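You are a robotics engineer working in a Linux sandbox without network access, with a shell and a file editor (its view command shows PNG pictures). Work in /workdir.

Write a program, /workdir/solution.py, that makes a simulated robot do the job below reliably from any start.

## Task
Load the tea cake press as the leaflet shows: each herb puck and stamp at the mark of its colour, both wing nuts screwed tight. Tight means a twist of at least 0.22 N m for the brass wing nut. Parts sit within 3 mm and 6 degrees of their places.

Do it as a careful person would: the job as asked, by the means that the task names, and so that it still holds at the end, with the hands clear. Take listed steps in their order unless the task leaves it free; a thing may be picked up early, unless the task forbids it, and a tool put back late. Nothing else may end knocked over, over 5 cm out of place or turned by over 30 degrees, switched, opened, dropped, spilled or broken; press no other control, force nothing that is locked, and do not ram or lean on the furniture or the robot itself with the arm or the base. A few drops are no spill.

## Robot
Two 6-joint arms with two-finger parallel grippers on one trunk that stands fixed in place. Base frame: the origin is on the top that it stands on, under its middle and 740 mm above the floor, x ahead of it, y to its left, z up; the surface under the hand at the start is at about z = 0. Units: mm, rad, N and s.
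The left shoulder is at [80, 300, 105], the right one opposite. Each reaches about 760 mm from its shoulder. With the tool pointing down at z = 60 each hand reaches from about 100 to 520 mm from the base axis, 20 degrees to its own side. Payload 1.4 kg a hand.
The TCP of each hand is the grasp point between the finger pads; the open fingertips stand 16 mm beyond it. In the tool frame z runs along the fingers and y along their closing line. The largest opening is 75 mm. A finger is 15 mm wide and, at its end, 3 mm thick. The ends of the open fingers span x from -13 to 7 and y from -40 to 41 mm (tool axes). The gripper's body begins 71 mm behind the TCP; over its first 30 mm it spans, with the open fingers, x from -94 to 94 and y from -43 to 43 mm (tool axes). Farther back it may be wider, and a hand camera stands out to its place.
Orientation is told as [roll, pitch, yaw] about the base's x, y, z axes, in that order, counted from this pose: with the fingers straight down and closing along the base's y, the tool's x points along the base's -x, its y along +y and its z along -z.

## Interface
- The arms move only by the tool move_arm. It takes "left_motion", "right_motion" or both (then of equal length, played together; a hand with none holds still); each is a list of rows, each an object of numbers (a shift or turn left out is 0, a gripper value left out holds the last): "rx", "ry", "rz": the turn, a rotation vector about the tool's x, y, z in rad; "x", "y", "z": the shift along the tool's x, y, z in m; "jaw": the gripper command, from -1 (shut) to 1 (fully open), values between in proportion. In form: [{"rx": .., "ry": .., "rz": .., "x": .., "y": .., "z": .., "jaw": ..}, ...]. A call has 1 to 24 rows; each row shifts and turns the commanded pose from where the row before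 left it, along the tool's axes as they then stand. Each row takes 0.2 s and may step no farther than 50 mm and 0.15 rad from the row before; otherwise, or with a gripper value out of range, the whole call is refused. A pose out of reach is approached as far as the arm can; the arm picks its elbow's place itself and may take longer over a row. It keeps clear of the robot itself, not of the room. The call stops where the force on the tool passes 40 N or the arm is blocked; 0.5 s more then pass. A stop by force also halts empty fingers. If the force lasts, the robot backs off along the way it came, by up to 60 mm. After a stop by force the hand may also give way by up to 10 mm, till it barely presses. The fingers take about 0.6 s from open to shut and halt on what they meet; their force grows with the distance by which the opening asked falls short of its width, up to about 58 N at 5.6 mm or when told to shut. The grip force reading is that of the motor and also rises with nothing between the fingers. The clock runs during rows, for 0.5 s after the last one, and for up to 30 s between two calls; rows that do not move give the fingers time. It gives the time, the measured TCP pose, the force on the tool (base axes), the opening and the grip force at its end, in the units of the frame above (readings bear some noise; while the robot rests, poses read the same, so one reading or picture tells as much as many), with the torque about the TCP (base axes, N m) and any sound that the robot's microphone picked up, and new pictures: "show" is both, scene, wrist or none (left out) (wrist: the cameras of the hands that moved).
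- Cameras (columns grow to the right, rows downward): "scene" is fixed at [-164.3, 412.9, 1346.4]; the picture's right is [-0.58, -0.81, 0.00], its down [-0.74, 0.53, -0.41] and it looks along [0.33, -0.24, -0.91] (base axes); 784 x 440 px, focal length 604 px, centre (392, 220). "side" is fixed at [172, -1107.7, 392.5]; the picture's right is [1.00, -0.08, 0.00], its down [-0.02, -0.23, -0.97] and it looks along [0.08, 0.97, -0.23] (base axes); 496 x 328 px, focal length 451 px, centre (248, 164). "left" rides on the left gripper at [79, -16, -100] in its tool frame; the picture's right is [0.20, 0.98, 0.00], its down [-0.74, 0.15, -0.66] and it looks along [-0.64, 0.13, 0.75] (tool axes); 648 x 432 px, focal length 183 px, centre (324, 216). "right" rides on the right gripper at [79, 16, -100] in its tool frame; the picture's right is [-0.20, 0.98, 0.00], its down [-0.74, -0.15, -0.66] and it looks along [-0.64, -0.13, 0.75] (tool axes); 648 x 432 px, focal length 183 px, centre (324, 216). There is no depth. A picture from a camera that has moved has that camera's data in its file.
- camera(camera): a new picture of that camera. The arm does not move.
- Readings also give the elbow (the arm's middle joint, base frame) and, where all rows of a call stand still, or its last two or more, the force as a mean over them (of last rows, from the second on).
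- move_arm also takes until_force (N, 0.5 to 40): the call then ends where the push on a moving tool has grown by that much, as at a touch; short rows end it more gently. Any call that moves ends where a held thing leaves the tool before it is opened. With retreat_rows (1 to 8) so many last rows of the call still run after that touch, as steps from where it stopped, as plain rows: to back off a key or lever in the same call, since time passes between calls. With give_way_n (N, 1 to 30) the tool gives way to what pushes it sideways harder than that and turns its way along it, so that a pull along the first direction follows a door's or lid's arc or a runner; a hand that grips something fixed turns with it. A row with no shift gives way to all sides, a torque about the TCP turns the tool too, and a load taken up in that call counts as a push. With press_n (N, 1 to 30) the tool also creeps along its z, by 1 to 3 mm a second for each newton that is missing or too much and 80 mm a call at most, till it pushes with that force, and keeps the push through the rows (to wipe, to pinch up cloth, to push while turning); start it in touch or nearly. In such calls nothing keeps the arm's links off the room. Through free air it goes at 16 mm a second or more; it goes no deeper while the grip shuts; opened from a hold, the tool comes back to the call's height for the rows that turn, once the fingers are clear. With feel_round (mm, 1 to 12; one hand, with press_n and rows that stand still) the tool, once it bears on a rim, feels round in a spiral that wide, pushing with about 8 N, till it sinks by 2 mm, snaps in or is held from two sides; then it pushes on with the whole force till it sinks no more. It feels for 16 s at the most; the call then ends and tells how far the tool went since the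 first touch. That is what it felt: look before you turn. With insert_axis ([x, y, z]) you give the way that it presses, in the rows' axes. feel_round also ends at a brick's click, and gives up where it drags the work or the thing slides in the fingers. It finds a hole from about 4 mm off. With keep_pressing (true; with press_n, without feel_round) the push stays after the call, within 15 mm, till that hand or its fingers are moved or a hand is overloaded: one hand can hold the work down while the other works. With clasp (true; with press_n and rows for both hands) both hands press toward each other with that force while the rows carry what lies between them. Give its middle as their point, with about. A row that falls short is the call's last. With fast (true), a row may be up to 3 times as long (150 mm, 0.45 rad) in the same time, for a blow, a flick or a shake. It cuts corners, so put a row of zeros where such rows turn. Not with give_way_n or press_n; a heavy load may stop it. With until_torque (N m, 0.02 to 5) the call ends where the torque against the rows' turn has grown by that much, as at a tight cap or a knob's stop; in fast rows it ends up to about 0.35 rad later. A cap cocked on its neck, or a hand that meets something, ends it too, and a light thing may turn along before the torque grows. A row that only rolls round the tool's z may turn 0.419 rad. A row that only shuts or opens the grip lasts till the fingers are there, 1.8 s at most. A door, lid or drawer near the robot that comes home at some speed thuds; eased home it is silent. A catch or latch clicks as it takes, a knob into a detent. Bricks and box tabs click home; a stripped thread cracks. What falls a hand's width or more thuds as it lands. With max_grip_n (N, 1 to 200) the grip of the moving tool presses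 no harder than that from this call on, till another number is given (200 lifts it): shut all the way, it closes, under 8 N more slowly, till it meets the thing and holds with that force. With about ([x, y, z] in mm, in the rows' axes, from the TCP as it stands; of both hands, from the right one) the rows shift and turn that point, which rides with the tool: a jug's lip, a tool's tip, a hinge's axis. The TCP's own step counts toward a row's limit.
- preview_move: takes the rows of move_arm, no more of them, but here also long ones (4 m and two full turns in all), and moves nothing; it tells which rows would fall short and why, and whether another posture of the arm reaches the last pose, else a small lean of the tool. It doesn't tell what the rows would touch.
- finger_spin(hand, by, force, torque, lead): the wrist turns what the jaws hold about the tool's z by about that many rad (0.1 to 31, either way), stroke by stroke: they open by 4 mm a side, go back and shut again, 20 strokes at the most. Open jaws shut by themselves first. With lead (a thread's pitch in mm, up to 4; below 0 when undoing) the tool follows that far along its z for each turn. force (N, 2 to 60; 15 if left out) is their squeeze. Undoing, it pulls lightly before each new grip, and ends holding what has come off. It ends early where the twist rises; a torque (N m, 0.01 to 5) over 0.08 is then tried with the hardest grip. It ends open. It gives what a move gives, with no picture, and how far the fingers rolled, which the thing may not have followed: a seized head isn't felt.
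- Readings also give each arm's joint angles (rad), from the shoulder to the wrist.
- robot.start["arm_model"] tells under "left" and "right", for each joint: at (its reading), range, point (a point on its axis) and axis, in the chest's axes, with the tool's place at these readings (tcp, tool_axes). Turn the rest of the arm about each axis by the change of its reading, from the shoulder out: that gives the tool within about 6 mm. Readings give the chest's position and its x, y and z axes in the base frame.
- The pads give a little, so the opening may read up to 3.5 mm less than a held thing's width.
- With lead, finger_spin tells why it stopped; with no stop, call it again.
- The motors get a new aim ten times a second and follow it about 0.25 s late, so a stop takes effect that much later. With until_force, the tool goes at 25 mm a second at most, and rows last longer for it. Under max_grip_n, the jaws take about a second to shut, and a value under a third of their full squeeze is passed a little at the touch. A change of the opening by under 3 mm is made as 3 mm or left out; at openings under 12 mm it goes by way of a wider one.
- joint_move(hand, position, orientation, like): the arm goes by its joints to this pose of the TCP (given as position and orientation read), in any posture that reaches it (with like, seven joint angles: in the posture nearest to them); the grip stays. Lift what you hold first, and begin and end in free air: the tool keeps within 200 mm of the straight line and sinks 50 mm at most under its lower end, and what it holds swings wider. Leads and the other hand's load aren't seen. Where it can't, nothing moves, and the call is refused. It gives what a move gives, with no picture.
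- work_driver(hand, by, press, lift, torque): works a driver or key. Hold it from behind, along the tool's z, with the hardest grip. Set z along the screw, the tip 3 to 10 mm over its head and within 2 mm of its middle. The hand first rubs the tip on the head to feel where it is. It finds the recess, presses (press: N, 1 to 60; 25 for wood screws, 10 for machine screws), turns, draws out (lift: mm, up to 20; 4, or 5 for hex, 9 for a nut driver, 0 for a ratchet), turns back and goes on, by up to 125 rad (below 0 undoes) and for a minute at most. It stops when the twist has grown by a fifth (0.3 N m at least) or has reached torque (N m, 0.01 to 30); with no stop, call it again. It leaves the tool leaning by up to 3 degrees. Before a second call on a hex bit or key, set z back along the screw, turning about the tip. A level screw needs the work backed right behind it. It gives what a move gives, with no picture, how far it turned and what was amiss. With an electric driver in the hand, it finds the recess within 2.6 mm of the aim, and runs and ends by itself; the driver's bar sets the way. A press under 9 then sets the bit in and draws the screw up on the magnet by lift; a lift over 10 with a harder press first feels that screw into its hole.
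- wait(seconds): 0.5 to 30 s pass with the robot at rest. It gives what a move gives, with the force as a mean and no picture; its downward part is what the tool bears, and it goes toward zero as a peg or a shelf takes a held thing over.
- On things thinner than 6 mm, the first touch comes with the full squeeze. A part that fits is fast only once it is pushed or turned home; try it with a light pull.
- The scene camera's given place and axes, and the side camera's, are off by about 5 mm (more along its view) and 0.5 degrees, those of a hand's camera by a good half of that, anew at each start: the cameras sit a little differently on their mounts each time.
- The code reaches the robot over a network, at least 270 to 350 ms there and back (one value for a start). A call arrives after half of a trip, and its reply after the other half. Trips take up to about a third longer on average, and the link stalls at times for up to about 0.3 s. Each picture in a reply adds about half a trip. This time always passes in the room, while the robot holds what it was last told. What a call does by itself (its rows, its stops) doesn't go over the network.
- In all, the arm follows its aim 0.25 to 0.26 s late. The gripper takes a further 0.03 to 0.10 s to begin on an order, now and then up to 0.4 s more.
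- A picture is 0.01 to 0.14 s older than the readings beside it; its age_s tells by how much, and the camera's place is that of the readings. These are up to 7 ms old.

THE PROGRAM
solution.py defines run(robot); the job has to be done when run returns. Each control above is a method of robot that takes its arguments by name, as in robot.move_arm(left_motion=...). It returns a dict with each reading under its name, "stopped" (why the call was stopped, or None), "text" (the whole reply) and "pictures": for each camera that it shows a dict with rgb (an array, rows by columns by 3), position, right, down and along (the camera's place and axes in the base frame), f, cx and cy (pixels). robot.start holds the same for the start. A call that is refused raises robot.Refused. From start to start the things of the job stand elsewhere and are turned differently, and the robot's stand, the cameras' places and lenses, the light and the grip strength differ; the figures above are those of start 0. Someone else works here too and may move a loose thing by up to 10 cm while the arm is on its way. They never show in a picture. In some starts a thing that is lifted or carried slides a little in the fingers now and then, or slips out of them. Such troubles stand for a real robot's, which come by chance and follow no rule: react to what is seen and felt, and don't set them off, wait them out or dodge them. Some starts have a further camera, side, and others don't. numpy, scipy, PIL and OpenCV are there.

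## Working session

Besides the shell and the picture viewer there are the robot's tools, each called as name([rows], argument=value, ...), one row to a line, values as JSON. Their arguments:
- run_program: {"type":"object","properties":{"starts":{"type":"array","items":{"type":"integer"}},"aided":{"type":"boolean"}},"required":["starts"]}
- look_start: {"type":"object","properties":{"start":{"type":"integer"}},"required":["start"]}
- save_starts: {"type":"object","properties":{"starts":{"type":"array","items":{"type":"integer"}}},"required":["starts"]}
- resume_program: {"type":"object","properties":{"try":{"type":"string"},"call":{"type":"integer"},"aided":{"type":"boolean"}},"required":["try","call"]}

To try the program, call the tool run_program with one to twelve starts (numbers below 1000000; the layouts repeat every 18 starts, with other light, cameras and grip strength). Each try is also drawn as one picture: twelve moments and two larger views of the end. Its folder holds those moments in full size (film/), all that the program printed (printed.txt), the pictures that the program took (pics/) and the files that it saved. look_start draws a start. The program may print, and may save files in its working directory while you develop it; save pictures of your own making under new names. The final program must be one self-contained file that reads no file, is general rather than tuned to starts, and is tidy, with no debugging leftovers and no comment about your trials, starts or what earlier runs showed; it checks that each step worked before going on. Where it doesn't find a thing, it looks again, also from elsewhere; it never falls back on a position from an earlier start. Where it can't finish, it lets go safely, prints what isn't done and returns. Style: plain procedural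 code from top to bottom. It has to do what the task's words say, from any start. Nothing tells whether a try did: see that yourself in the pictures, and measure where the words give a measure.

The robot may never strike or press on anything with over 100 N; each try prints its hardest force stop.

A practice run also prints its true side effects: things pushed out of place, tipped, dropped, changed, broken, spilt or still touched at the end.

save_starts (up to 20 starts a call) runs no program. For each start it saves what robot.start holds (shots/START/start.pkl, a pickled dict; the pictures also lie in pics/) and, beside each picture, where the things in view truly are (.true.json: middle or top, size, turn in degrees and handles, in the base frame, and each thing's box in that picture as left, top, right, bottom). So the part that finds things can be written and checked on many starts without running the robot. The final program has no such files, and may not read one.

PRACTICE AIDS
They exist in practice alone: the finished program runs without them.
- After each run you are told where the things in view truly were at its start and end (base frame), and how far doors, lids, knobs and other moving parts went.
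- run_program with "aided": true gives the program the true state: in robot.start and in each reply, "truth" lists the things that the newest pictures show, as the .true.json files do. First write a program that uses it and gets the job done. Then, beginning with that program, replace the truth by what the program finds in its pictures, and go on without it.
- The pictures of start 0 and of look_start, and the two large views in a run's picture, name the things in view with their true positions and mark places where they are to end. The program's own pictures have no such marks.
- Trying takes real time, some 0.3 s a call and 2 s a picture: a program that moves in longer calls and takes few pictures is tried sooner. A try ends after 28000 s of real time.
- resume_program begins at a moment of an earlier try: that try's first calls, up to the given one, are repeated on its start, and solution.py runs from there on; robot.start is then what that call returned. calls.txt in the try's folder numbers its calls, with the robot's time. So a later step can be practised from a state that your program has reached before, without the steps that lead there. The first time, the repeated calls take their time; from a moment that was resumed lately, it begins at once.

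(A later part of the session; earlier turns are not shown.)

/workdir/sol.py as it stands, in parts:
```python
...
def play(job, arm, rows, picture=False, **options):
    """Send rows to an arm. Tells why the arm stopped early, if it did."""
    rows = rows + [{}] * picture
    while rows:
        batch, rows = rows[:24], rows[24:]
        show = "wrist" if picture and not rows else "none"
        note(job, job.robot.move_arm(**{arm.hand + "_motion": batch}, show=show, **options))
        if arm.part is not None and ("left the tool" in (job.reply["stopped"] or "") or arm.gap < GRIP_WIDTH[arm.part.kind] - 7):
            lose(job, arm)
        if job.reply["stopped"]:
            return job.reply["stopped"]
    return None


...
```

```bash
cd /workdir; grep -v "candidate\| part \| landmark " runs/008_start1/trace.txt | sed -n 8,200p | sed 's/move_arm //' | cut -c1-150 | head -110
```

```text
3 mount left 0.83 [-0.0 -0.0 -0.0 | -0.1 -0.0 -0.0]
3 STEP ring 0
3 plans [np.float64(0.4), np.float64(inf)]
4 > left 15  [263.8 436.9 80.4] F [-0.7 0.6 0.9] Mz -0.02 gap 64.00 0.10 
5 > left 2  [263.9 434.7 59.1] F [-1.9 -0.6 -0.8] Mz 0.02 gap 64.00 0.00 
6 > left 2  [263.0 435.2 39.8] F [0.6 0.0 1.6] Mz 0.00 gap 64.00 0.10 
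7 > left 1 {'max_grip_n': 35} [263.1 435.3 39.3] F [0.2 -1.2 0.3] Mz -0.03 gap 44.50 34.70 
7 gripped ring 44.50 [-0.5 -0.0 -0.2 | -0.2 -0.2 -0.1]
8 > left 2  [262.3 434.8 57.0] F [0.0 -0.7 -2.4] Mz -0.01 gap 44.50 34.00 
8 put 50.00 0.41
9 > left 24  [369.5 162.8 171.4] F [-0.8 0.0 -1.2] Mz -0.01 gap 44.50 34.80 
10 > left 6  [365.1 143.2 73.5] F [0.5 -0.4 -0.2] Mz -0.04 gap 44.50 34.50 
10 held ring 0.00 0.00 0.19 0.85 [0.6 0.0 -0.3 | 0.1 -0.3 0.0] [-3.0 -0.6 5.0 | 0.0 1.7 0.0]
10 ERR [1.0 -3.6 21.4 | -0.5 -0.5 0.1]
10 TRUTH [-51.6 -1.4 41.0] 4 [317.0, 130.0] -160.00
11 > left 2  [368.9 142.2 63.3] F [-2.7 1.2 -2.8] Mz 0.01 gap 44.50 34.00 
11 held ring 0.00 0.00 0.15 0.85 [0.6 -0.1 -0.3 | 0.1 -0.2 -0.0] [-1.3 -0.2 3.6 | 1.1 1.1 0.0]
11 ERR [-0.2 0.6 11.3 | 0.1 0.1 0.1]
11 TRUTH [-55.4 -0.1 30.0] 4 [317.0, 130.0] -160.00
12 > left 2  [368.8 142.8 61.5] F [0.3 0.4 0.2] Mz -0.02 gap 44.50 33.80 
12 held ring 0.00 0.00 0.16 0.85 [0.6 0.0 -0.3 | -0.1 -0.2 -0.0] [-1.2 -0.2 3.6 | 0.6 0.8 -0.2]
12 ERR [-0.3 0.4 9.5 | 0.1 0.1 0.1]
12 TRUTH [-54.4 -0.4 28.0] 4 [317.0, 130.0] -160.00
13 > left 4  [368.4 142.0 50.5] F [-0.6 0.1 0.5] Mz -0.02 gap 44.50 33.80 
13 held ring 0.00 0.00 0.22 0.58 [0.5 0.1 -0.2 | -0.1 0.4 -0.0] [0.5 -0.2 2.8 | 0.4 -1.5 -0.2]
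13 ERR [0.3 0.3 -1.3 | 0.2 -0.0 0.1]
13 TRUTH [-54.1 0.5 18.0] 3 [317.0, 130.0] -160.00
14 > left 1  [369.1 143.0 50.7] F [1.7 -2.1 0.0] Mz 0.00 gap 52.50 0.00 
15 > left 3  [369.0 142.8 78.7] F [0.9 0.2 -1.5] Mz 0.03 gap 52.50 0.00 
15 SEATED 0.11
15 TRUTH [-54.4 -0.4 18.0] 0 [317.0, 130.0] -160.00
15 STEP ring 1
15 plans [np.float64(0.7), np.float64(inf)]
16 > left 24  [306.3 497.4 175.1] F [1.6 2.6 2.3] Mz -0.03 gap 63.50 0.00 
17 > left 5  [295.2 513.2 86.4] F [0.1 0.5 0.7] Mz -0.03 gap 63.50 0.10 
18 > left 2  [295.7 511.6 61.9] F [0.5 1.2 1.0] Mz -0.02 gap 63.50 0.10 
19 > left 2  [295.4 510.0 40.3] F [2.8 3.0 0.2] Mz -0.03 gap 63.50 0.20 
20 > left 1 {'max_grip_n': 35} [295.2 510.6 40.6] F [0.4 0.0 0.1] Mz -0.01 gap 43.90 34.30 
20 gripped ring 43.90 [0.2 0.1 0.2 | -0.3 -0.0 0.2]
21 > left 2  [296.3 510.6 59.5] F [-1.7 -0.7 -2.7] Mz 0.00 gap 43.90 34.90 
21 put 40.00 0.72
22 > left 24  [331.7 156.0 103.8] F [2.9 -2.1 -1.1] Mz 0.03 gap 43.90 34.20 
23 > left 5  [313.9 124.2 73.1] F [0.2 -0.2 -1.3] Mz 0.00 gap 43.90 34.40 
23 held ring 0.00 0.00 0.14 0.84 [1.3 0.1 -1.0 | 0.1 -0.4 -0.1] [1.9 0.2 -2.0 | -0.3 -0.4 -0.1]
23 ERR [1.7 -2.8 21.2 | -0.1 -0.1 0.1]
23 TRUTH [2.8 -1.0 39.0] 4 [317.0, 130.0] -160.00
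24 > left 2  [317.9 123.8 62.3] F [-0.7 -0.8 -0.9] Mz 0.02 gap 43.90 35.10 
24 held ring 0.00 0.00 0.17 0.84 [0.8 0.2 -0.7 | -0.2 0.3 0.0] [0.3 0.3 -1.5 | -1.1 6.2 0.2]
24 ERR [0.3 0.4 10.3 | -0.2 -0.1 -0.0]
24 TRUTH [0.3 0.9 28.0] 4 [317.0, 130.0] -160.00
25 > left 4  [317.2 124.1 51.7] F [-0.1 -1.4 3.6] Mz 0.00 gap 43.90 34.60 
25 held ring 0.00 0.06 0.14 0.58 [0.0 0.0 -0.5 | -0.0 0.7 -0.0] [0.0 0.1 1.7 | 0.1 3.6 0.1]
25 ERR [0.2 0.0 -0.1 | -0.1 -0.1 -0.0]
25 TRUTH [0.0 0.0 18.0] 3 [317.0, 130.0] -160.00
26 > left 1  [316.9 123.8 51.8] F [0.6 0.8 -0.1] Mz 0.00 gap 52.90 0.10 
27 > left 2  [316.9 124.5 80.9] F [2.8 -1.7 0.6] Mz -0.01 gap 52.90 0.20 
27 SEATED 0.36
27 TRUTH [0.0 0.0 18.0] 0 [317.0, 130.0] -160.00
27 STEP ring 2
28 > left 23  [250.1 338.8 169.9] F [2.5 0.8 2.2] Mz -0.03 gap 52.90 0.10 
29 > right 5  [272.4 -94.1 170.3] F [1.5 2.1 1.4] Mz 0.03 gap 75.00 0.00 
30 > left 9  [265.9 481.3 172.0] F [-1.6 -1.7 -1.0] Mz 0.03 gap 74.90 0.10 
31 > right 9  [272.6 -229.6 170.2] F [2.4 -0.5 0.3] Mz -0.01 gap 75.00 0.00 
32 > left 9  [265.3 336.6 170.1] F [1.0 -0.2 1.3] Mz -0.04 gap 74.90 0.10 
32 plans [np.float64(0.3), np.float64(inf)]
33 > left 5  [230.7 356.3 83.9] F [0.4 -0.6 0.7] Mz -0.02 gap 63.20 0.10 
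34 > left 2  [230.8 357.7 61.6] F [0.1 -0.3 0.7] Mz 0.00 gap 63.20 0.00 
35 > left 2  [230.8 358.9 41.4] F [0.1 0.2 2.5] Mz -0.01 gap 63.20 0.00 
36 > left 1 {'max_grip_n': 35} [231.5 358.2 40.6] F [0.6 -0.2 -0.6] Mz -0.01 gap 44.20 33.80 
36 gripped ring 44.20 [-0.8 0.1 0.4 | 0.1 0.3 -0.2]
37 > left 2  [231.4 357.8 60.0] F [0.4 -0.1 -2.1] Mz 0.01 gap 44.20 33.30 
37 put 180.00 0.28
38 > left 15  [265.7 109.0 73.3] F [-1.6 0.7 -0.8] Mz -0.01 gap 44.20 33.80 
38 held ring 0.00 0.00 0.22 0.65 [-0.4 0.3 -0.2 | 0.3 -0.1 -0.0] [-0.4 0.3 -0.2 | 0.4 -0.0 -0.1]
38 ERR [0.9 1.9 21.4 | 0.8 0.1 0.2]
38 TRUTH [53.4 -2.4 38.0] 1 [317.0, 130.0] -160.00
39 > left 2  [264.9 108.0 62.9] F [-0.3 0.9 0.0] Mz 0.05 gap 44.20 33.70 
39 held ring 0.00 0.04 0.25 0.57 [-0.3 0.3 -0.2 | 0.3 0.1 0.0] [-3.8 0.5 -1.0 | 0.4 5.7 0.0]
39 ERR [1.0 1.1 11.0 | 0.0 -0.2 -0.1]
39 TRUTH [53.7 -1.5 29.0] 1 [317.0, 130.0] -160.00
40 > left 2  [264.6 107.2 60.2] F [-0.2 1.3 -1.4] Mz -0.01 gap 44.20 33.90 
40 held ring 0.00 0.00 0.25 0.55 [-0.4 0.3 -0.1 | 0.2 -0.2 0.1] [-5.3 -0.1 3.5 | -0.0 4.3 -0.1]
40 ERR [0.8 0.6 8.4 | 0.1 -0.1 -0.1]
40 TRUTH [53.7 -1.5 26.0] 1 [317.0, 130.0] -160.00
41 > left 2  [264.3 106.5 60.3] F [0.4 1.2 -1.0] Mz -0.01 gap 44.20 34.10 
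41 held ring 0.01 0.10 0.36 0.59 [-0.1 0.3 -3.8 | 0.3 3.4 -0.0] [-0.1 0.3 -3.8 | 0.3 3.4 -0.0]
41 ERR [0.4 -0.0 8.3 | -0.1 -0.1 0.3]
41 TRUTH [54.1 -0.5 26.0] 1 [317.0, 130.0] -160.00
42 > left 3  [264.9 106.3 52.2] F [1.0 0.4 3.6] Mz -0.03 gap 44.10 33.80 
42 held ring 0.05 0.00 0.29 0.56 [-0.9 0.1 0.5 | -0.0 -0.2 -0.1] [-0.5 -0.2 1.5 | 0.3 -5.0 -0.1]
42 ERR [0.3 -0.5 0.5 | -0.0 0.2 -0.1]
42 TRUTH [54.1 -0.5 18.0] 0 [317.0, 130.0] -160.00
43 > left 1  [263.6 106.3 51.2] F [0.8 -1.0 0.2] Mz 0.01 gap 52.10 0.10 
44 > left 3  [264.2 106.4 80.2] F [-0.6 0.8 -1.0] Mz 0.00 gap 52.10 0.10 
44 SEATED 0.61
44 TRUTH [54.1 -0.5 18.0] 0 [317.0, 130.0] -160.00
44 STEP puck 0
44 plans [np.float64(13.8), np.float64(inf)]
45 > left 14  [305.5 338.6 61.6] F [-0.3 -1.1 0.5] Mz 0.05 gap 52.10 0.00 
46 > left 2  [304.8 339.6 41.2] F [-0.5 -0.3 0.7] Mz 0.02 gap 52.10 0.00 
47 > left 1  [304.8 341.1 27.6] F [-0.2 -0.6 1.4] Mz 0.01 gap 52.10 0.20 
48 > left 1 {'max_grip_n': 6} [304.9 341.4 27.2] F [0.9 0.2 0.3] Mz -0.01 gap 32.10 8.70 
48 gripped puck 32.10 [0.0 0.3 1.1 | -0.1 0.5 -0.2]
49 > left 2  [304.6 341.5 46.1] F [1.5 0.4 -0.9] Mz -0.02 gap 32.10 8.80 
49 put 30.00 13.80
50 > left 24  [366.9 143.5 90.6] F [2.9 -1.8 1.1] Mz 0.03 gap 32.10 8.30 
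51 > left 1  [366.6 143.3 90.3] F [0.6 -0.2 -0.4] Mz -0.02 gap 32.10 8.10 
51 held puck 0.52 0.53 0.90 0.58 [0.0 0.3 -0.3 | -0.1 0.1 -0.0] [0.9 0.5 -1.4 | -0.0 1.1 -0.1]
51 ERR [0.3 -1.9 42.6 | -0.4 0.2 -0.1]
51 TRUTH [-54.2 -2.6 69.0] 1 [317.0, 130.0] -160.00
```

```bash
cd /workdir; ls; wc -l src/*.py; cat build.sh; cat solution.py
```

```text
__pycache__
bed0.py
bed1.py
build.sh
cal1.py
dev.py
devrun.py
fing.py
fit0.py
geo1.py
geo2.py
geo3.py
geo4.py
io_.py
kin.py
mont.py
pics
runs
shots
sol.py
solution.py
src
start0
t_det.py
t_disc.py
t_disc2.py
t_log.py
t_log2.py
t_log3.py
t_model.py
t_nut.py
t_nut2.py
tr.py
v
  241 src/a_base.py
  242 src/b_vision.py
  171 src/c_arms.py
  173 src/d_look.py
  159 src/e_move.py
   55 src/f_survey.py
  156 src/g_grasp.py
   32 src/h_insert.py
 1229 total
#!/bin/bash
cd /workdir; cat src/[a-z]_*.py > sol.py
import sys
sys.path.insert(0,'/workdir')
import devrun,sol,dev
from sol import *
def truth(job,kind,index):
    T=[dev.tt(t)+(t,) for t in job.reply.get('truth',[])]
    b=[t for t in T if t[0]=='bed']
    if b:
        g=inv(job.bed.place)@goal_of(job,kind,index)[0]
        for t in T:
            if t[0]==kind and apart(t[2],b[0][2]@g)<25: sol.trace('TRUTH',(inv(b[0][2])@t[2])[:3,3],t[3]['tilt'],b[0][3]['centre'][:2],b[0][3]['yaw'])
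def put(job,arm,part,index):
    G=lambda: goal_of(job,part.kind,index)[0]
    goal,entry=goal_of(job,part.kind,index)
    yaw,cost=best_turn(job,arm,goal,inv(arm.grip),place_turns(part),GRIP_WIDTH[part.kind]+7,entry+8,[part])
    sol.trace('put',np.degrees(yaw),cost)
    tool=lambda h: lifted(G()@upright(0,0,0,yaw),h)@inv(arm.grip)
    def look():
        v=look_at_work(job,arm)
        if part.kind in('puck','stamp'): sight_part(job,v,job.seated['ring',index])
        e=to_step(inv(G()@upright(0,0,0,yaw))@tool_of(job,arm)@arm.grip); sol.trace('ERR',e); truth(job,part.kind,index); return e
    travel(job,arm,tool(entry+14),picture=True); look()
    for h in (5,3,3,3):
        move(job,arm,tool(entry+h),picture=True)
        if norm(look()[:2])<.6: break
    end=19 if part.kind=='puck' else -1.5
    move(job,arm,tool(end),picture=True,stride=5); e=look()
    if e[2]>end+5: raise Stuck('not in')
    let_go(job,arm); 
    move(job,arm,lifted(tool_of(job,arm),30),picture=True); part.place=G()
    part.seated=True; job.seated[part.kind,index]=part; sol.trace('SEATED',sight_part(job,observe(job,arm),part)); truth(job,part.kind,index)
def body(job):
    if not job.bed.sighted: survey(job)
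    for kind,n in (('ring',3),('puck',3),('stamp',3),('beam',1),('collar',2)):
        for i in range(n):
            for k in range(5):
                if (kind,i) in job.seated: break
                try:
                    sol.trace('STEP',kind,i)
                    part=choose_part(job,kind,mark_colour(job,i) if kind in('puck','stamp') else None)
                    arm=fetch(job,part,*goal_of(job,kind,i)); put(job,arm,part,i)
                except Mishap as m:
                    print(m); sol.trace('MISHAP',m)
                    if any(a.part for a in job.arms): return
def run(robot): devrun.main(robot,body)
```

```bash
cd /workdir; cat src/a_base.py src/b_vision.py
```

```text
"""Load the tea cake press as its leaflet shows.

Order: mould rings on the seats, pucks and then stamps into the rings at the mark of
their colour, the beam over the posts, the collars, and the wing nuts screwed tight.

The joint readings are a few degrees off, so the hand cameras do the fine work: the
known outlines of the bed, the boards and the parts are fitted to the edges in each
picture, and a Kalman filter learns the arms' errors from these fits.

Units are mm and rad. A pose is a 4 x 4 matrix. A thing's origin is the middle of its
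foot, with z up and x along its length.
"""
from functools import lru_cache, partial
from itertools import permutations
from types import SimpleNamespace

import cv2
import numpy as np
from numpy.linalg import inv, norm
from scipy.spatial import ConvexHull

HANDS = ("left", "right")
COLOURS = ("red", "yellow", "green")

BOARD_TOP, BED_TOP, SEAT_TOP, POST_TOP = 8.0, 20.0, 26.0, 119.0
SEATS_X, POSTS_X = (-54.0, 0.0, 54.0), (-102.0, 102.0)
HEIGHT = dict(ring=34.0, puck=16.0, stamp=38.0, beam=14.0, collar=14.0, nut=24.0)
GRIP_WIDTH = dict(ring=45.5, puck=35.0, stamp=27.5, beam=28.0, collar=22.0, nut=21.0)
TIP = 16.0
FULL_GAP = 75.0


def trace(*words):
    pass


class Mishap(Exception):
    """A step went otherwise than planned and has to be tried anew."""


class Stuck(Exception):
    """A step cannot be done."""


# ---------------------------------------------------------------- poses

def turn(vector):
    return cv2.Rodrigues(np.asarray(vector, float))[0]


def pose(position=(0, 0, 0), rotation=(0, 0, 0)):
    result = np.eye(4)
    result[:3, :3] = turn(rotation)
    result[:3, 3] = position
    return result


def upright(x, y, z, yaw=0.0):
    return pose((x, y, z), (0, 0, yaw))


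def from_step(step):
    return pose(step[:3], step[3:])


def to_step(matrix):
    """The shift and the rotation vector of a pose."""
    r = matrix[:3, :3]
    axis = np.array([r[2, 1] - r[1, 2], r[0, 2] - r[2, 0], r[1, 0] - r[0, 1]]) / 2
    angle = np.arctan2(norm(axis), (np.trace(r) - 1) / 2)
    return np.r_[matrix[:3, 3], axis * angle / max(norm(axis), 1e-12)]


def apply(matrix, points):
    return np.asarray(points, float) @ matrix[:3, :3].T + matrix[:3, 3]


def lifted(matrix, height):
    return pose((0, 0, height)) @ matrix


def wrap(angle):
    return (angle + np.pi) % (2 * np.pi) - np.pi


def heading(matrix):
    return np.arctan2(matrix[1, 0], matrix[0, 0])


def tilt_of(matrix):
    return np.arccos(np.clip(matrix[2, 2], -1, 1))


def apart(a, b):
    return norm(a[:2, 3] - b[:2, 3])


FINGERS_DOWN = np.diag([-1.0, 1.0, -1.0, 1.0])


# ---------------------------------------------------------------- shapes

def solid(vertices):
    """A convex body: its corners and the planes of its faces."""
    vertices = np.array(vertices, float)
    planes = np.unique(np.round(ConvexHull(vertices).equations, 4), axis=0)
    return SimpleNamespace(vertices=vertices, planes=planes)


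def circle(radius, z, count, x=0.0, y=0.0):
    angles = np.arange(count) * 2 * np.pi / count
    return np.c_[x + radius * np.cos(angles), y + radius * np.sin(angles), np.full(count, z)]


def drum(radius, low, high, bevel=0.0, x=0.0):
    levels = [(radius - bevel, low), (radius, low + bevel), (radius, high - bevel), (radius - bevel, high)]
    return solid(np.vstack([circle(r * 1.004, z, 28, x) for r, z in sorted(set(levels))]))


def oblong(half_x, half_y, z, x=0.0, y=0.0):
    return np.array([(x + i * half_x, y + j * half_y, z) for i, j in ((-1, -1), (1, -1), (1, 1), (-1, 1))])


def slab(half_x, half_y, low, high, x=0.0, y=0.0):
    return solid(np.vstack([oblong(half_x, half_y, z, x, y) for z in (low, high)]))


def wing(side):
    profile = ((9, 2), (19, 7.5), (23.2, 13.5), (24, 22), (19, 23.5), (16.5, 23), (9, 14.5))
    return solid([(side * x, y, z) for x, z in profile for y in (-2.2, 2.2)])


def along(corners, spacing):
    """Evenly spaced points round a closed polygon, with its direction at each."""
    sides = np.roll(corners, -1, axis=0) - corners
    lengths = norm(sides, axis=1) + 1e-9
    ends = np.cumsum(lengths)
    count = max(int(ends[-1] / spacing), 6)
    travelled = (np.arange(count) + 0.5) * ends[-1] / count
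    side = np.searchsorted(ends, travelled)
    directions = sides[side] / lengths[side, None]
    return corners[side] + (travelled - ends[side] + lengths[side])[:, None] * directions, directions


def field(half_x, half_y, z, spacing, x=0.0, y=0.0):
    xs, ys = (np.linspace(-h, h, int(2 * h / spacing) + 2) for h in (half_x, half_y))
    return np.array([(x + i, y + j, z) for i in xs for j in ys])


def shape(solids, lines, paint, top, spacing):
    """solids give the silhouette and lines the further edges. paint lists (colour, points);
    the colour None is the part's own. top is the height at which it is searched for."""
    rims = [along(body.vertices[np.sort(cv2.convexHull(np.float32(body.vertices[:, :2]), returnPoints=False)[:, 0])], 8)[0]
            for body in solids]
    hull = np.vstack([np.c_[rim[:, :2], np.full(len(rim), z)] for body, rim in zip(solids, rims)
                      for z in np.linspace(body.vertices[:, 2].min(), body.vertices[:, 2].max(),
                                           2 + int(np.ptp(body.vertices[:, 2]) / 15))])
    return SimpleNamespace(solids=solids, lines=lines, paint=paint, top=top, spacing=spacing, hull=hull)


def mark_points(seat):
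    return field(16, 5, BED_TOP, 5, SEATS_X[seat], -36)


SHAPES = dict(
    board=shape([slab(133.3, 98.4, 4, 11.2)], [],
                [("grey", along(oblong(122, 88, 11), 10)[0]), ("warm", along(oblong(143, 108, 11), 10)[0])], 11, 8),
    bed=shape([slab(119.8, 47.9, 5, 18.8)] + [drum(4.92, BED_TOP, 118.3, x=x) for x in POSTS_X],
              [oblong(20.07, 8.07, BED_TOP, x, -36) for x in SEATS_X] + [circle(16.88, 25.65, 40, x) for x in SEATS_X],
              [("dark", np.vstack([field(105, 6, BED_TOP, 12, 0, 34), field(8, 8, BED_TOP, 8, -98, -32),
                                   field(8, 8, BED_TOP, 8, 98, -32)])),
               ("coloured", np.vstack([mark_points(seat) for seat in range(3)]))], BED_TOP, 5.5),
    ring=shape([drum(22.7, 0, 33.7, 0.5)], [circle(19.75, 33.3, 40), circle(18.55, 0, 40)],
               [("grey", circle(21, 34, 24))], 33.5, 3.5),
    puck=shape([drum(17.45, 0, 16, 1.0)], [], [(None, circle(14.5, 16, 20)), (None, circle(7, 16, 8))], 15.5, 3),
    stamp=shape([drum(18.0, 0, 13, 0.2), drum(13.6, 12, 38, 1.3)], [circle(12.9, 37.7, 40)],
                [(None, np.vstack([circle(9, 38, 12), circle(13.7, 27, 16)])), ("warm", circle(18.1, 8, 20))], 37.5, 3),
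    beam=shape([slab(117.3, 13.6, 0.5, 13.7)], [circle(5.5, 14, 24, x) for x in POSTS_X] + [oblong(117, 13.2, 14)],
               [("grey", field(90, 8, 14, 12)), ("dark", np.vstack([circle(2, 14, 4, x) for x in POSTS_X]))], 14, 3.5),
    collar=shape([drum(11.0, 0, 14, 0.1)], [circle(6.4, 14, 24)], [("dark", circle(8.8, 14, 16))], 14, 2),
    nut=shape([drum(10.45, 0, 13.9), wing(-1), wing(1)], [circle(5.27, 13.9, 24), circle(10.45, 13.9, 32)],
              [("yellow", circle(8, 14, 16))], 14, 2))


@lru_cache(maxsize=None)
def gripper_solids(gap):
    """The two fingers and the body of a hand, in the tool's frame."""
    finger = ((6.5, 0, 16), (6.5, 3, 16), (-5, 0, 16), (-5, 3, 16), (7, 0, -70), (7, 26, -70), (7, 25, -55),
              (-74, 0, -70), (-74, 26, -70), (-60, 25, -55))
    return ([solid([(x, side * (gap / 2 + y), z) for x, y, z in finger]) for side in (-1, 1)]
            + [slab(52, max(48, gap / 2 + 26), -102, -62, -43), slab(45, 42, -210, -102, -45)])


def fingertip_edges(gap):
    """The silhouette of both fingertips as the hand's own camera sees it."""
    chain = np.array([(7, 5.6, -2), (6.5, 2.9, 15.75), (6.5, 0, 15.75), (-4.8, 0, 15.75), (-21.7, 0, -4)])
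    points, directions = [], []
    for side in (-1, 1):
        corners = (chain + (0, gap / 2, 0)) * (1, side, 1)
        for a, b, count in zip(corners, corners[1:], (8, 2, 5, 8)):
            points += [a + (b - a) * (i + 1) / (count + 1) for i in range(count)]
            directions += [(b - a) / norm(b - a)] * count
    return np.array(points), np.array(directions), np.zeros(len(points), bool)


def hidden(points, eye, body, grow):
    """Which points the convex body, grown by a margin, hides from the eye."""
    here = points @ body.planes[:, :3].T + body.planes[:, 3] - grow
    there = body.planes[:, :3] @ eye + body.planes[:, 3] - grow
    crossing = here / np.where(np.abs(here - there) < 1e-9, 1e-9, here - there)
    enters = np.where((here > 0) & (there <= 0), crossing, 0).max(axis=1)
    leaves = np.where((here <= 0) & (there > 0), crossing, 1).min(axis=1)
    return (enters < leaves) & ~((here > 0) & (there > 0)).any(axis=1)


def self_hidden(kind, points, eye):
    if kind == "ring":
        share = (HEIGHT["ring"] - points[:, 2]) / max(eye[2], 40)
        through_bore = norm(points[:, :2] + share[:, None] * (eye[:2] - points[:, :2]), axis=1) < 17
        return (points[:, 2] < 30) & (norm(points[:, :2], axis=1) < 20) & ~through_bore
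    return np.any([hidden(points, eye, body, -0.5) for body in SHAPES[kind].solids], axis=0)


def outline(kind, eye):
    """The edges of a thing that show from an eye: points, directions, and which border on the table."""
    model = SHAPES[kind]
    pieces = []
    for body in model.solids:
        rays = body.vertices - eye
        ahead = rays.mean(axis=0) / norm(rays.mean(axis=0))
        if kind in ("bed", "board", "beam") and np.ptp(body.vertices[:, 0]) > 100:
            ahead = np.array([0.0, 0.0, -1.0])
        right = np.cross(ahead, (0.6, 0.8, 0) if abs(ahead[2]) > 0.5 else (0, 0, 1))
        flat = np.c_[rays @ right, rays @ np.cross(ahead, right)] / np.maximum(rays @ ahead, 1)[:, None]
        order = cv2.convexHull(np.float32(1000 * flat), clockwise=True, returnPoints=False)[:, 0]
        pieces.append(along(body.vertices[order], model.spacing))
    pieces += [along(line, min(model.spacing, np.ptp(line[:, 0]) / 4)) for line in model.lines]
    points, directions = (np.vstack(part) for part in zip(*pieces))
    on_table = np.arange(len(points)) < (len(pieces[0][0]) if kind in ("bed", "board") else 0)
    keep = ~self_hidden(kind, points, eye)
    return points[keep], directions[keep], on_table[keep]


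# ---------------------------------------------------------------- pictures

def ramp(value, zero, one):
    return np.clip((value - zero) / (one - zero), 0, 1)


def make_view(picture, camera=None):
    """A white-balanced picture with its camera; blocks lists (pose, solids, owner) of what may hide things."""
    rgb = picture["rgb"].astype(np.float32)
    brightest = rgb.max(axis=2)
    greys = rgb[(brightest - rgb.min(axis=2) < 0.22 * brightest) & (brightest > 70) & (brightest < 245)]
    if len(greys) > 500:
        rgb *= np.float32(140 / np.percentile(greys.mean(axis=1), 70)
                          / np.median(greys / greys.mean(axis=1, keepdims=True), axis=0))
    if camera is None:
        camera = pose(picture["position"])
        camera[:3, :3] = np.array([picture["right"], picture["down"], picture["along"]]).T
    return SimpleNamespace(rgb=cv2.GaussianBlur(rgb, (0, 0), 0.7), camera=camera, blocks=[], f=picture["f"],
                           light=cv2.GaussianBlur((rgb / 128) ** 2.2, (0, 0), 0.5),
                           centre=np.array([picture["cx"], picture["cy"]]) - 0.5)


def colour_match(rgb, colour):
    """How well pixels show a colour, from 0 to 1."""
    red, green, blue = np.moveaxis(rgb + 3, -1, 0)
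    if colour == "red":
        return ramp(red / green, 1.5, 1.9)
    if colour == "green":
        return ramp(green / red, 1.08, 1.3) * ramp(green / blue, 1.08, 1.25)
    if colour == "yellow":
        return ramp(blue / green, 0.68, 0.52) * ramp(red / green, 1.7, 1.45) * ramp(red / green, 0.92, 1.0)
    if colour == "coloured":
        return np.max([colour_match(rgb, one) for one in COLOURS], axis=0)
    if colour == "warm":
        return ramp(red / blue, 1.25, 1.55)
    plain = ramp(red / blue, 1.5, 1.2) * ramp(green / blue, 1.35, 1.15)
    return plain * (ramp(green, 125, 95) if colour == "dark" else ramp(green, 45, 75))


def project(view, points):
    """Pixels of points given in the camera's frame."""
    return points[..., :2] / np.maximum(points[..., 2:], 1) * view.f + view.centre


def sample(image, pixels, method=cv2.INTER_LINEAR):
    pixels = np.float32(pixels if pixels.ndim == 3 else pixels[None])
    return cv2.remap(image, pixels[..., 0], pixels[..., 1], method, borderMode=cv2.BORDER_REPLICATE)


def in_frame(view, points):
    pixels = project(view, points)
    size = np.array(view.rgb.shape[1::-1])
    return (points[..., 2] > 15) & (pixels > 3).all(axis=-1) & (pixels < size - 4).all(axis=-1)


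def in_sight(view, points, owner):
    """Which points (camera frame) are in the picture and not behind something else."""
    clear = in_frame(view, points)
    world = apply(view.camera, points)
    for place, solids, thing in view.blocks:
        if thing is None or thing is not owner:
            back = inv(place)
            for body in solids:
                clear[clear] = ~hidden(apply(back, world[clear]), apply(back, view.camera[:3, 3]), body, 1.5)
    return clear


def edge_normals(view, points, directions):
    pixels = project(view, points)
    tangents = project(view, points + 0.1 * directions) - pixels
    tangents /= norm(tangents, axis=-1, keepdims=True) + 1e-9
    return pixels, tangents, tangents[..., ::-1] * (-1, 1)


def nearest_edges(view, pixels, tangents, normals, on_table, reach):
    """For each pixel the offset along its normal to the likeliest edge, and that edge's strength."""
    steps = np.arange(-reach - 2.5, reach + 2.51, 0.25)
    line = pixels[:, None] + steps[None, :, None] * normals[:, None]
    profile = sum(sample(view.light, line + k * tangents[:, None], cv2.INTER_CUBIC) for k in (-1, 0, 1)) / 3
    warmth = (profile[..., 0] - profile[..., 2]) / (np.abs(profile[..., 0] + profile[..., 2]) + 0.02)
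    onto_wood = np.where(on_table[:, None], ramp(warmth[:, 16:] - warmth[:, :-16], 0, 0.45) ** 2 + 0.01, 1)
    slope, steps = norm(profile[:, 10:-6] - profile[:, 6:-10], axis=2), steps[8:-8]
    strength = slope / np.sqrt(np.abs(profile[:, 8:-8]).mean(axis=2) + 0.03)
    peak = np.zeros(slope.shape, bool)
    peak[:, 1:-1] = (slope[:, 1:-1] >= slope[:, 2:]) & (slope[:, 1:-1] >= slope[:, :-2])
    rating = peak * onto_wood * np.sqrt(strength) * np.exp(-0.5 * (steps / reach) ** 2)
    best, rows = np.clip(rating.argmax(axis=1), 1, len(steps) - 2), np.arange(len(pixels))
    before, at, after = (slope[rows, best + k] for k in (-1, 0, 1))
    fine = np.clip(0.5 * (before - after) / np.minimum(before - 2 * at + after, -1e-9), -1, 1)
    return steps[best] + 0.25 * fine, (peak * strength)[rows, best]


def edge_slopes(view, place, points, normals):
    """How far each point moves along its normal in the picture for a small step of the thing."""
    seen = apply(place, points)
    depth = np.maximum(seen[:, 2:], 1)
    pull = np.c_[normals, -(normals * seen[:, :2]).sum(axis=1) / depth[:, 0]] * view.f / depth @ place[:3, :3]
    return np.c_[pull, np.cross(points, pull)]


def fit_edges(view, edges, guess, spread, owner=None, reach=None):
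    """Fit a pose in the camera's frame to the picture's edges.

    edges(eye) gives the outline; spread is the covariance of the guess in the thing's own frame.
    The result holds the pose, the step from the guess, the information that the edges gave,
    the visible share of the outline, the share of that which lies on an edge (support), and the
    same share for the outline's worst direction (weakest).
    """
    prior = inv(spread)
    step = np.zeros(6)
    result = SimpleNamespace(pose=guess, step=step, information=np.zeros((6, 6)), support=0.0, weakest=0.0, visible=0.0)
    last_rounds = 2
    while last_rounds:
        place = guess @ from_step(step)
        points, directions, on_table = edges(inv(place)[:3, 3])
        clear = in_sight(view, apply(place, points), owner)
        if clear.sum() < 8:
            return result
        points, directions, on_table = points[clear], directions[clear], on_table[clear]
        pixels, tangents, normals = edge_normals(view, apply(place, points), directions @ place[:3, :3].T)
        if reach is None:
            slopes = edge_slopes(view, place, points, normals)
            reach = np.clip(2.5 * np.sqrt(np.percentile((slopes @ spread * slopes).sum(axis=1), 70)), 2.5, 24)
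        offsets, strength = nearest_edges(view, pixels, tangents, normals, on_table, reach)
        targets = pixels + offsets[:, None] * normals
        trust = ramp(strength, 0.04, 0.16)
        for _ in range(4):
            place = guess @ from_step(step)
            misses = ((project(view, apply(place, points)) - targets) * normals).sum(axis=1)
            slopes = edge_slopes(view, place, points, normals)
            weights = trust * np.where(on_table & (reach > 5), 4, 1) / (1 + (3.5 * misses / reach) ** 2) ** 2 / 0.4 ** 2
            information = slopes.T @ (weights[:, None] * slopes)
            step = step - np.linalg.solve(information + prior, slopes.T @ (weights * misses) + prior @ step)
        last_rounds -= reach <= 1.5
        reach = max(1.5, 0.62 * reach)
    over, lengthwise = (norm(sample(view.light, targets + way) - sample(view.light, targets - way), axis=2)[0]
                        for way in (normals, tangents))
    agreed = trust * np.exp(-0.5 * (misses / 0.8) ** 2) * ramp(lengthwise / (over + 1e-6), 0.6, 0.25)
    flat = directions[:, :2]
    shares = np.linalg.eigvals(np.linalg.solve(flat.T @ flat + np.eye(2), flat.T @ (agreed[:, None] * flat))).real
    return SimpleNamespace(pose=guess @ from_step(step), step=step, information=information, visible=clear.mean(),
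                           support=agreed.mean(), weakest=shares.min())


def paint_match(view, kind, colour, place, owner):
    """How well the surfaces of a thing at this pose (camera frame) have their colours."""
    eye, matches = inv(place)[:3, 3], []
    edges = project(view, apply(place, outline(kind, eye)[0]))
    for name, points in SHAPES[kind].paint:
        seen = apply(place, points[~self_hidden(kind, points, eye)])
        pixels = project(view, seen[in_sight(view, seen, owner)])
        if len(pixels) >= 3 and len(edges):
            off_edge = norm(pixels[:, None] - edges, axis=2).min(axis=1).clip(0.1, 2.5) ** 2
            matches.append(np.average(colour_match(sample(view.rgb, pixels)[0], name or colour), weights=off_edge))
    return min(matches, default=0.0)


def best_start(view, kind, guess, owner, reach, yaws):
    """Of the shifts and turns of a guessed pose, the one whose outline lies best on the picture's edges."""
    offsets = np.arange(-reach, reach + 0.01, 1.0)
    shifts = np.array([(x, y, 0) for x in offsets for y in offsets]) @ guess[:3, :3].T
    best, best_score = guess, 0.0
    for yaw in yaws:
        place = guess @ upright(0, 0, 0, yaw)
        points, directions, _ = outline(kind, inv(place)[:3, 3])
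        clear = in_sight(view, apply(place, points), owner)
        if clear.sum() >= 8:
            pixels, _, normals = edge_normals(view, apply(place, points[clear]) + shifts[:, None],
                                              directions[clear] @ place[:3, :3].T)
            slope = norm(sample(view.rgb, pixels + 0.8 * normals) - sample(view.rgb, pixels - 0.8 * normals), axis=2)
            scores = (slope / (slope + 20)).mean(axis=1)
            if scores.max() > best_score:
                best, best_score = pose(shifts[scores.argmax()]) @ place, scores.max()
    return best


def fit_thing(view, kind, colour, guess, spread, owner=None, yaws=None):
    """Fit a thing near a guessed pose in the base frame. spread gives six standard deviations;
    with yaws, these turns are tried first."""
    guess = inv(view.camera) @ guess
    if yaws is not None:
        guess = best_start(view, kind, guess, owner, round(spread[0]), yaws)
    fit = fit_edges(view, lambda eye: outline(kind, eye), guess, np.diag(np.square(spread)), owner,
                    None if yaws is None else 2.5)
    fit.paint = paint_match(view, kind, colour, fit.pose, owner)
    fit.quality = (fit.support + fit.weakest) / 2 * ramp(fit.paint, 0.25, 0.75) * ramp(fit.visible, 0.15, 0.4)
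    fit.place = view.camera @ fit.pose
    return fit


# ---------------------------------------------------------------- searching a picture

TABLE_AREA = ((0.0, 560.0), (-480.0, 720.0))


def candidates(view, kind, colour, floor, count):
    """The likeliest upright poses of a thing, by matching its top against the picture seen from above."""
    model = SHAPES[kind]
    cell = 3.0 if kind in ("bed", "board", "beam") else 1.5
    sight = view.f * (3.3 if kind in ("bed", "board") else 2.3)
    xs, ys = (np.arange(max(low, eye - 0.8 * sight), min(high, eye + 0.8 * sight), cell)
              for (low, high), eye in zip(TABLE_AREA, view.camera[:2, 3]))
    ground = np.dstack(np.meshgrid(xs, ys, [floor + model.top], indexing="ij"))
    seen = apply(inv(view.camera), ground)
    valid = np.float32(in_frame(view, seen) & (norm(seen, axis=2) < sight))
    plan = cv2.GaussianBlur(sample(view.rgb, project(view, seen)), (0, 0), 0.7)
    dx, dy = np.gradient(plan, axis=(0, 1))
    energy = (dx * dx + dy * dy).sum(axis=2) + 30
    edge_maps = [valid * (dx * dx - dy * dy).sum(axis=2) / energy, valid * (2 * dx * dy).sum(axis=2) / energy]
    paint = [(valid * colour_match(plan, name or colour), points[np.abs(points[:, 2] - model.top) < 4])
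             for name, points in model.paint]
    points, directions, _ = outline(kind, np.array([0, 0, 5000.0]))
    level = np.abs(points[:, 2] - model.top) < (10 if kind in ("bed", "board") else 3)
    if kind == "nut":
        level &= norm(points[:, :2], axis=1) < 11
    points, angles = points[level], np.arctan2(directions[level, 1], directions[level, 0])
    half = int(norm(points[:, :2], axis=1).max() / cell) + 6

    def correlate(image, at, weights):
        kernel = np.zeros((2 * half + 1,) * 2, np.float32)
        np.add.at(kernel, tuple(np.int32(np.round(at[:, :2] / cell) + half).T), weights / len(at))
        return cv2.filter2D(image, -1, kernel, borderType=cv2.BORDER_CONSTANT)

    yaws = dict(bed=np.arange(0, 360, 4), board=np.arange(0, 180, 3), beam=np.arange(0, 180, 2)).get(kind, [0])
    best, best_yaw = np.zeros(valid.shape), np.zeros(valid.shape)
    for yaw in np.radians(yaws):
        spin = upright(0, 0, 0, yaw)
        score = -sum(correlate(image, apply(spin, points), wave(2 * (angles + yaw)))
                     for image, wave in zip(edge_maps, (np.cos, np.sin)))
        for image, at in paint:
            if len(at):
                score = np.maximum(score, 0) * (0.05 + correlate(image, apply(spin, at), 1.0))
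        best_yaw[score > best] = yaw
        best = np.maximum(best, score)
    found = []
    while len(found) < count and best.max() > 0.02:
        i, j = np.unravel_index(best.argmax(), best.shape)
        found.append(upright(xs[i], ys[j], floor, best_yaw[i, j]))
        best[np.hypot(*np.meshgrid(xs - xs[i], ys - ys[j], indexing="ij")) < (60 if kind in ("bed", "board") else 15)] = 0
    return found
```

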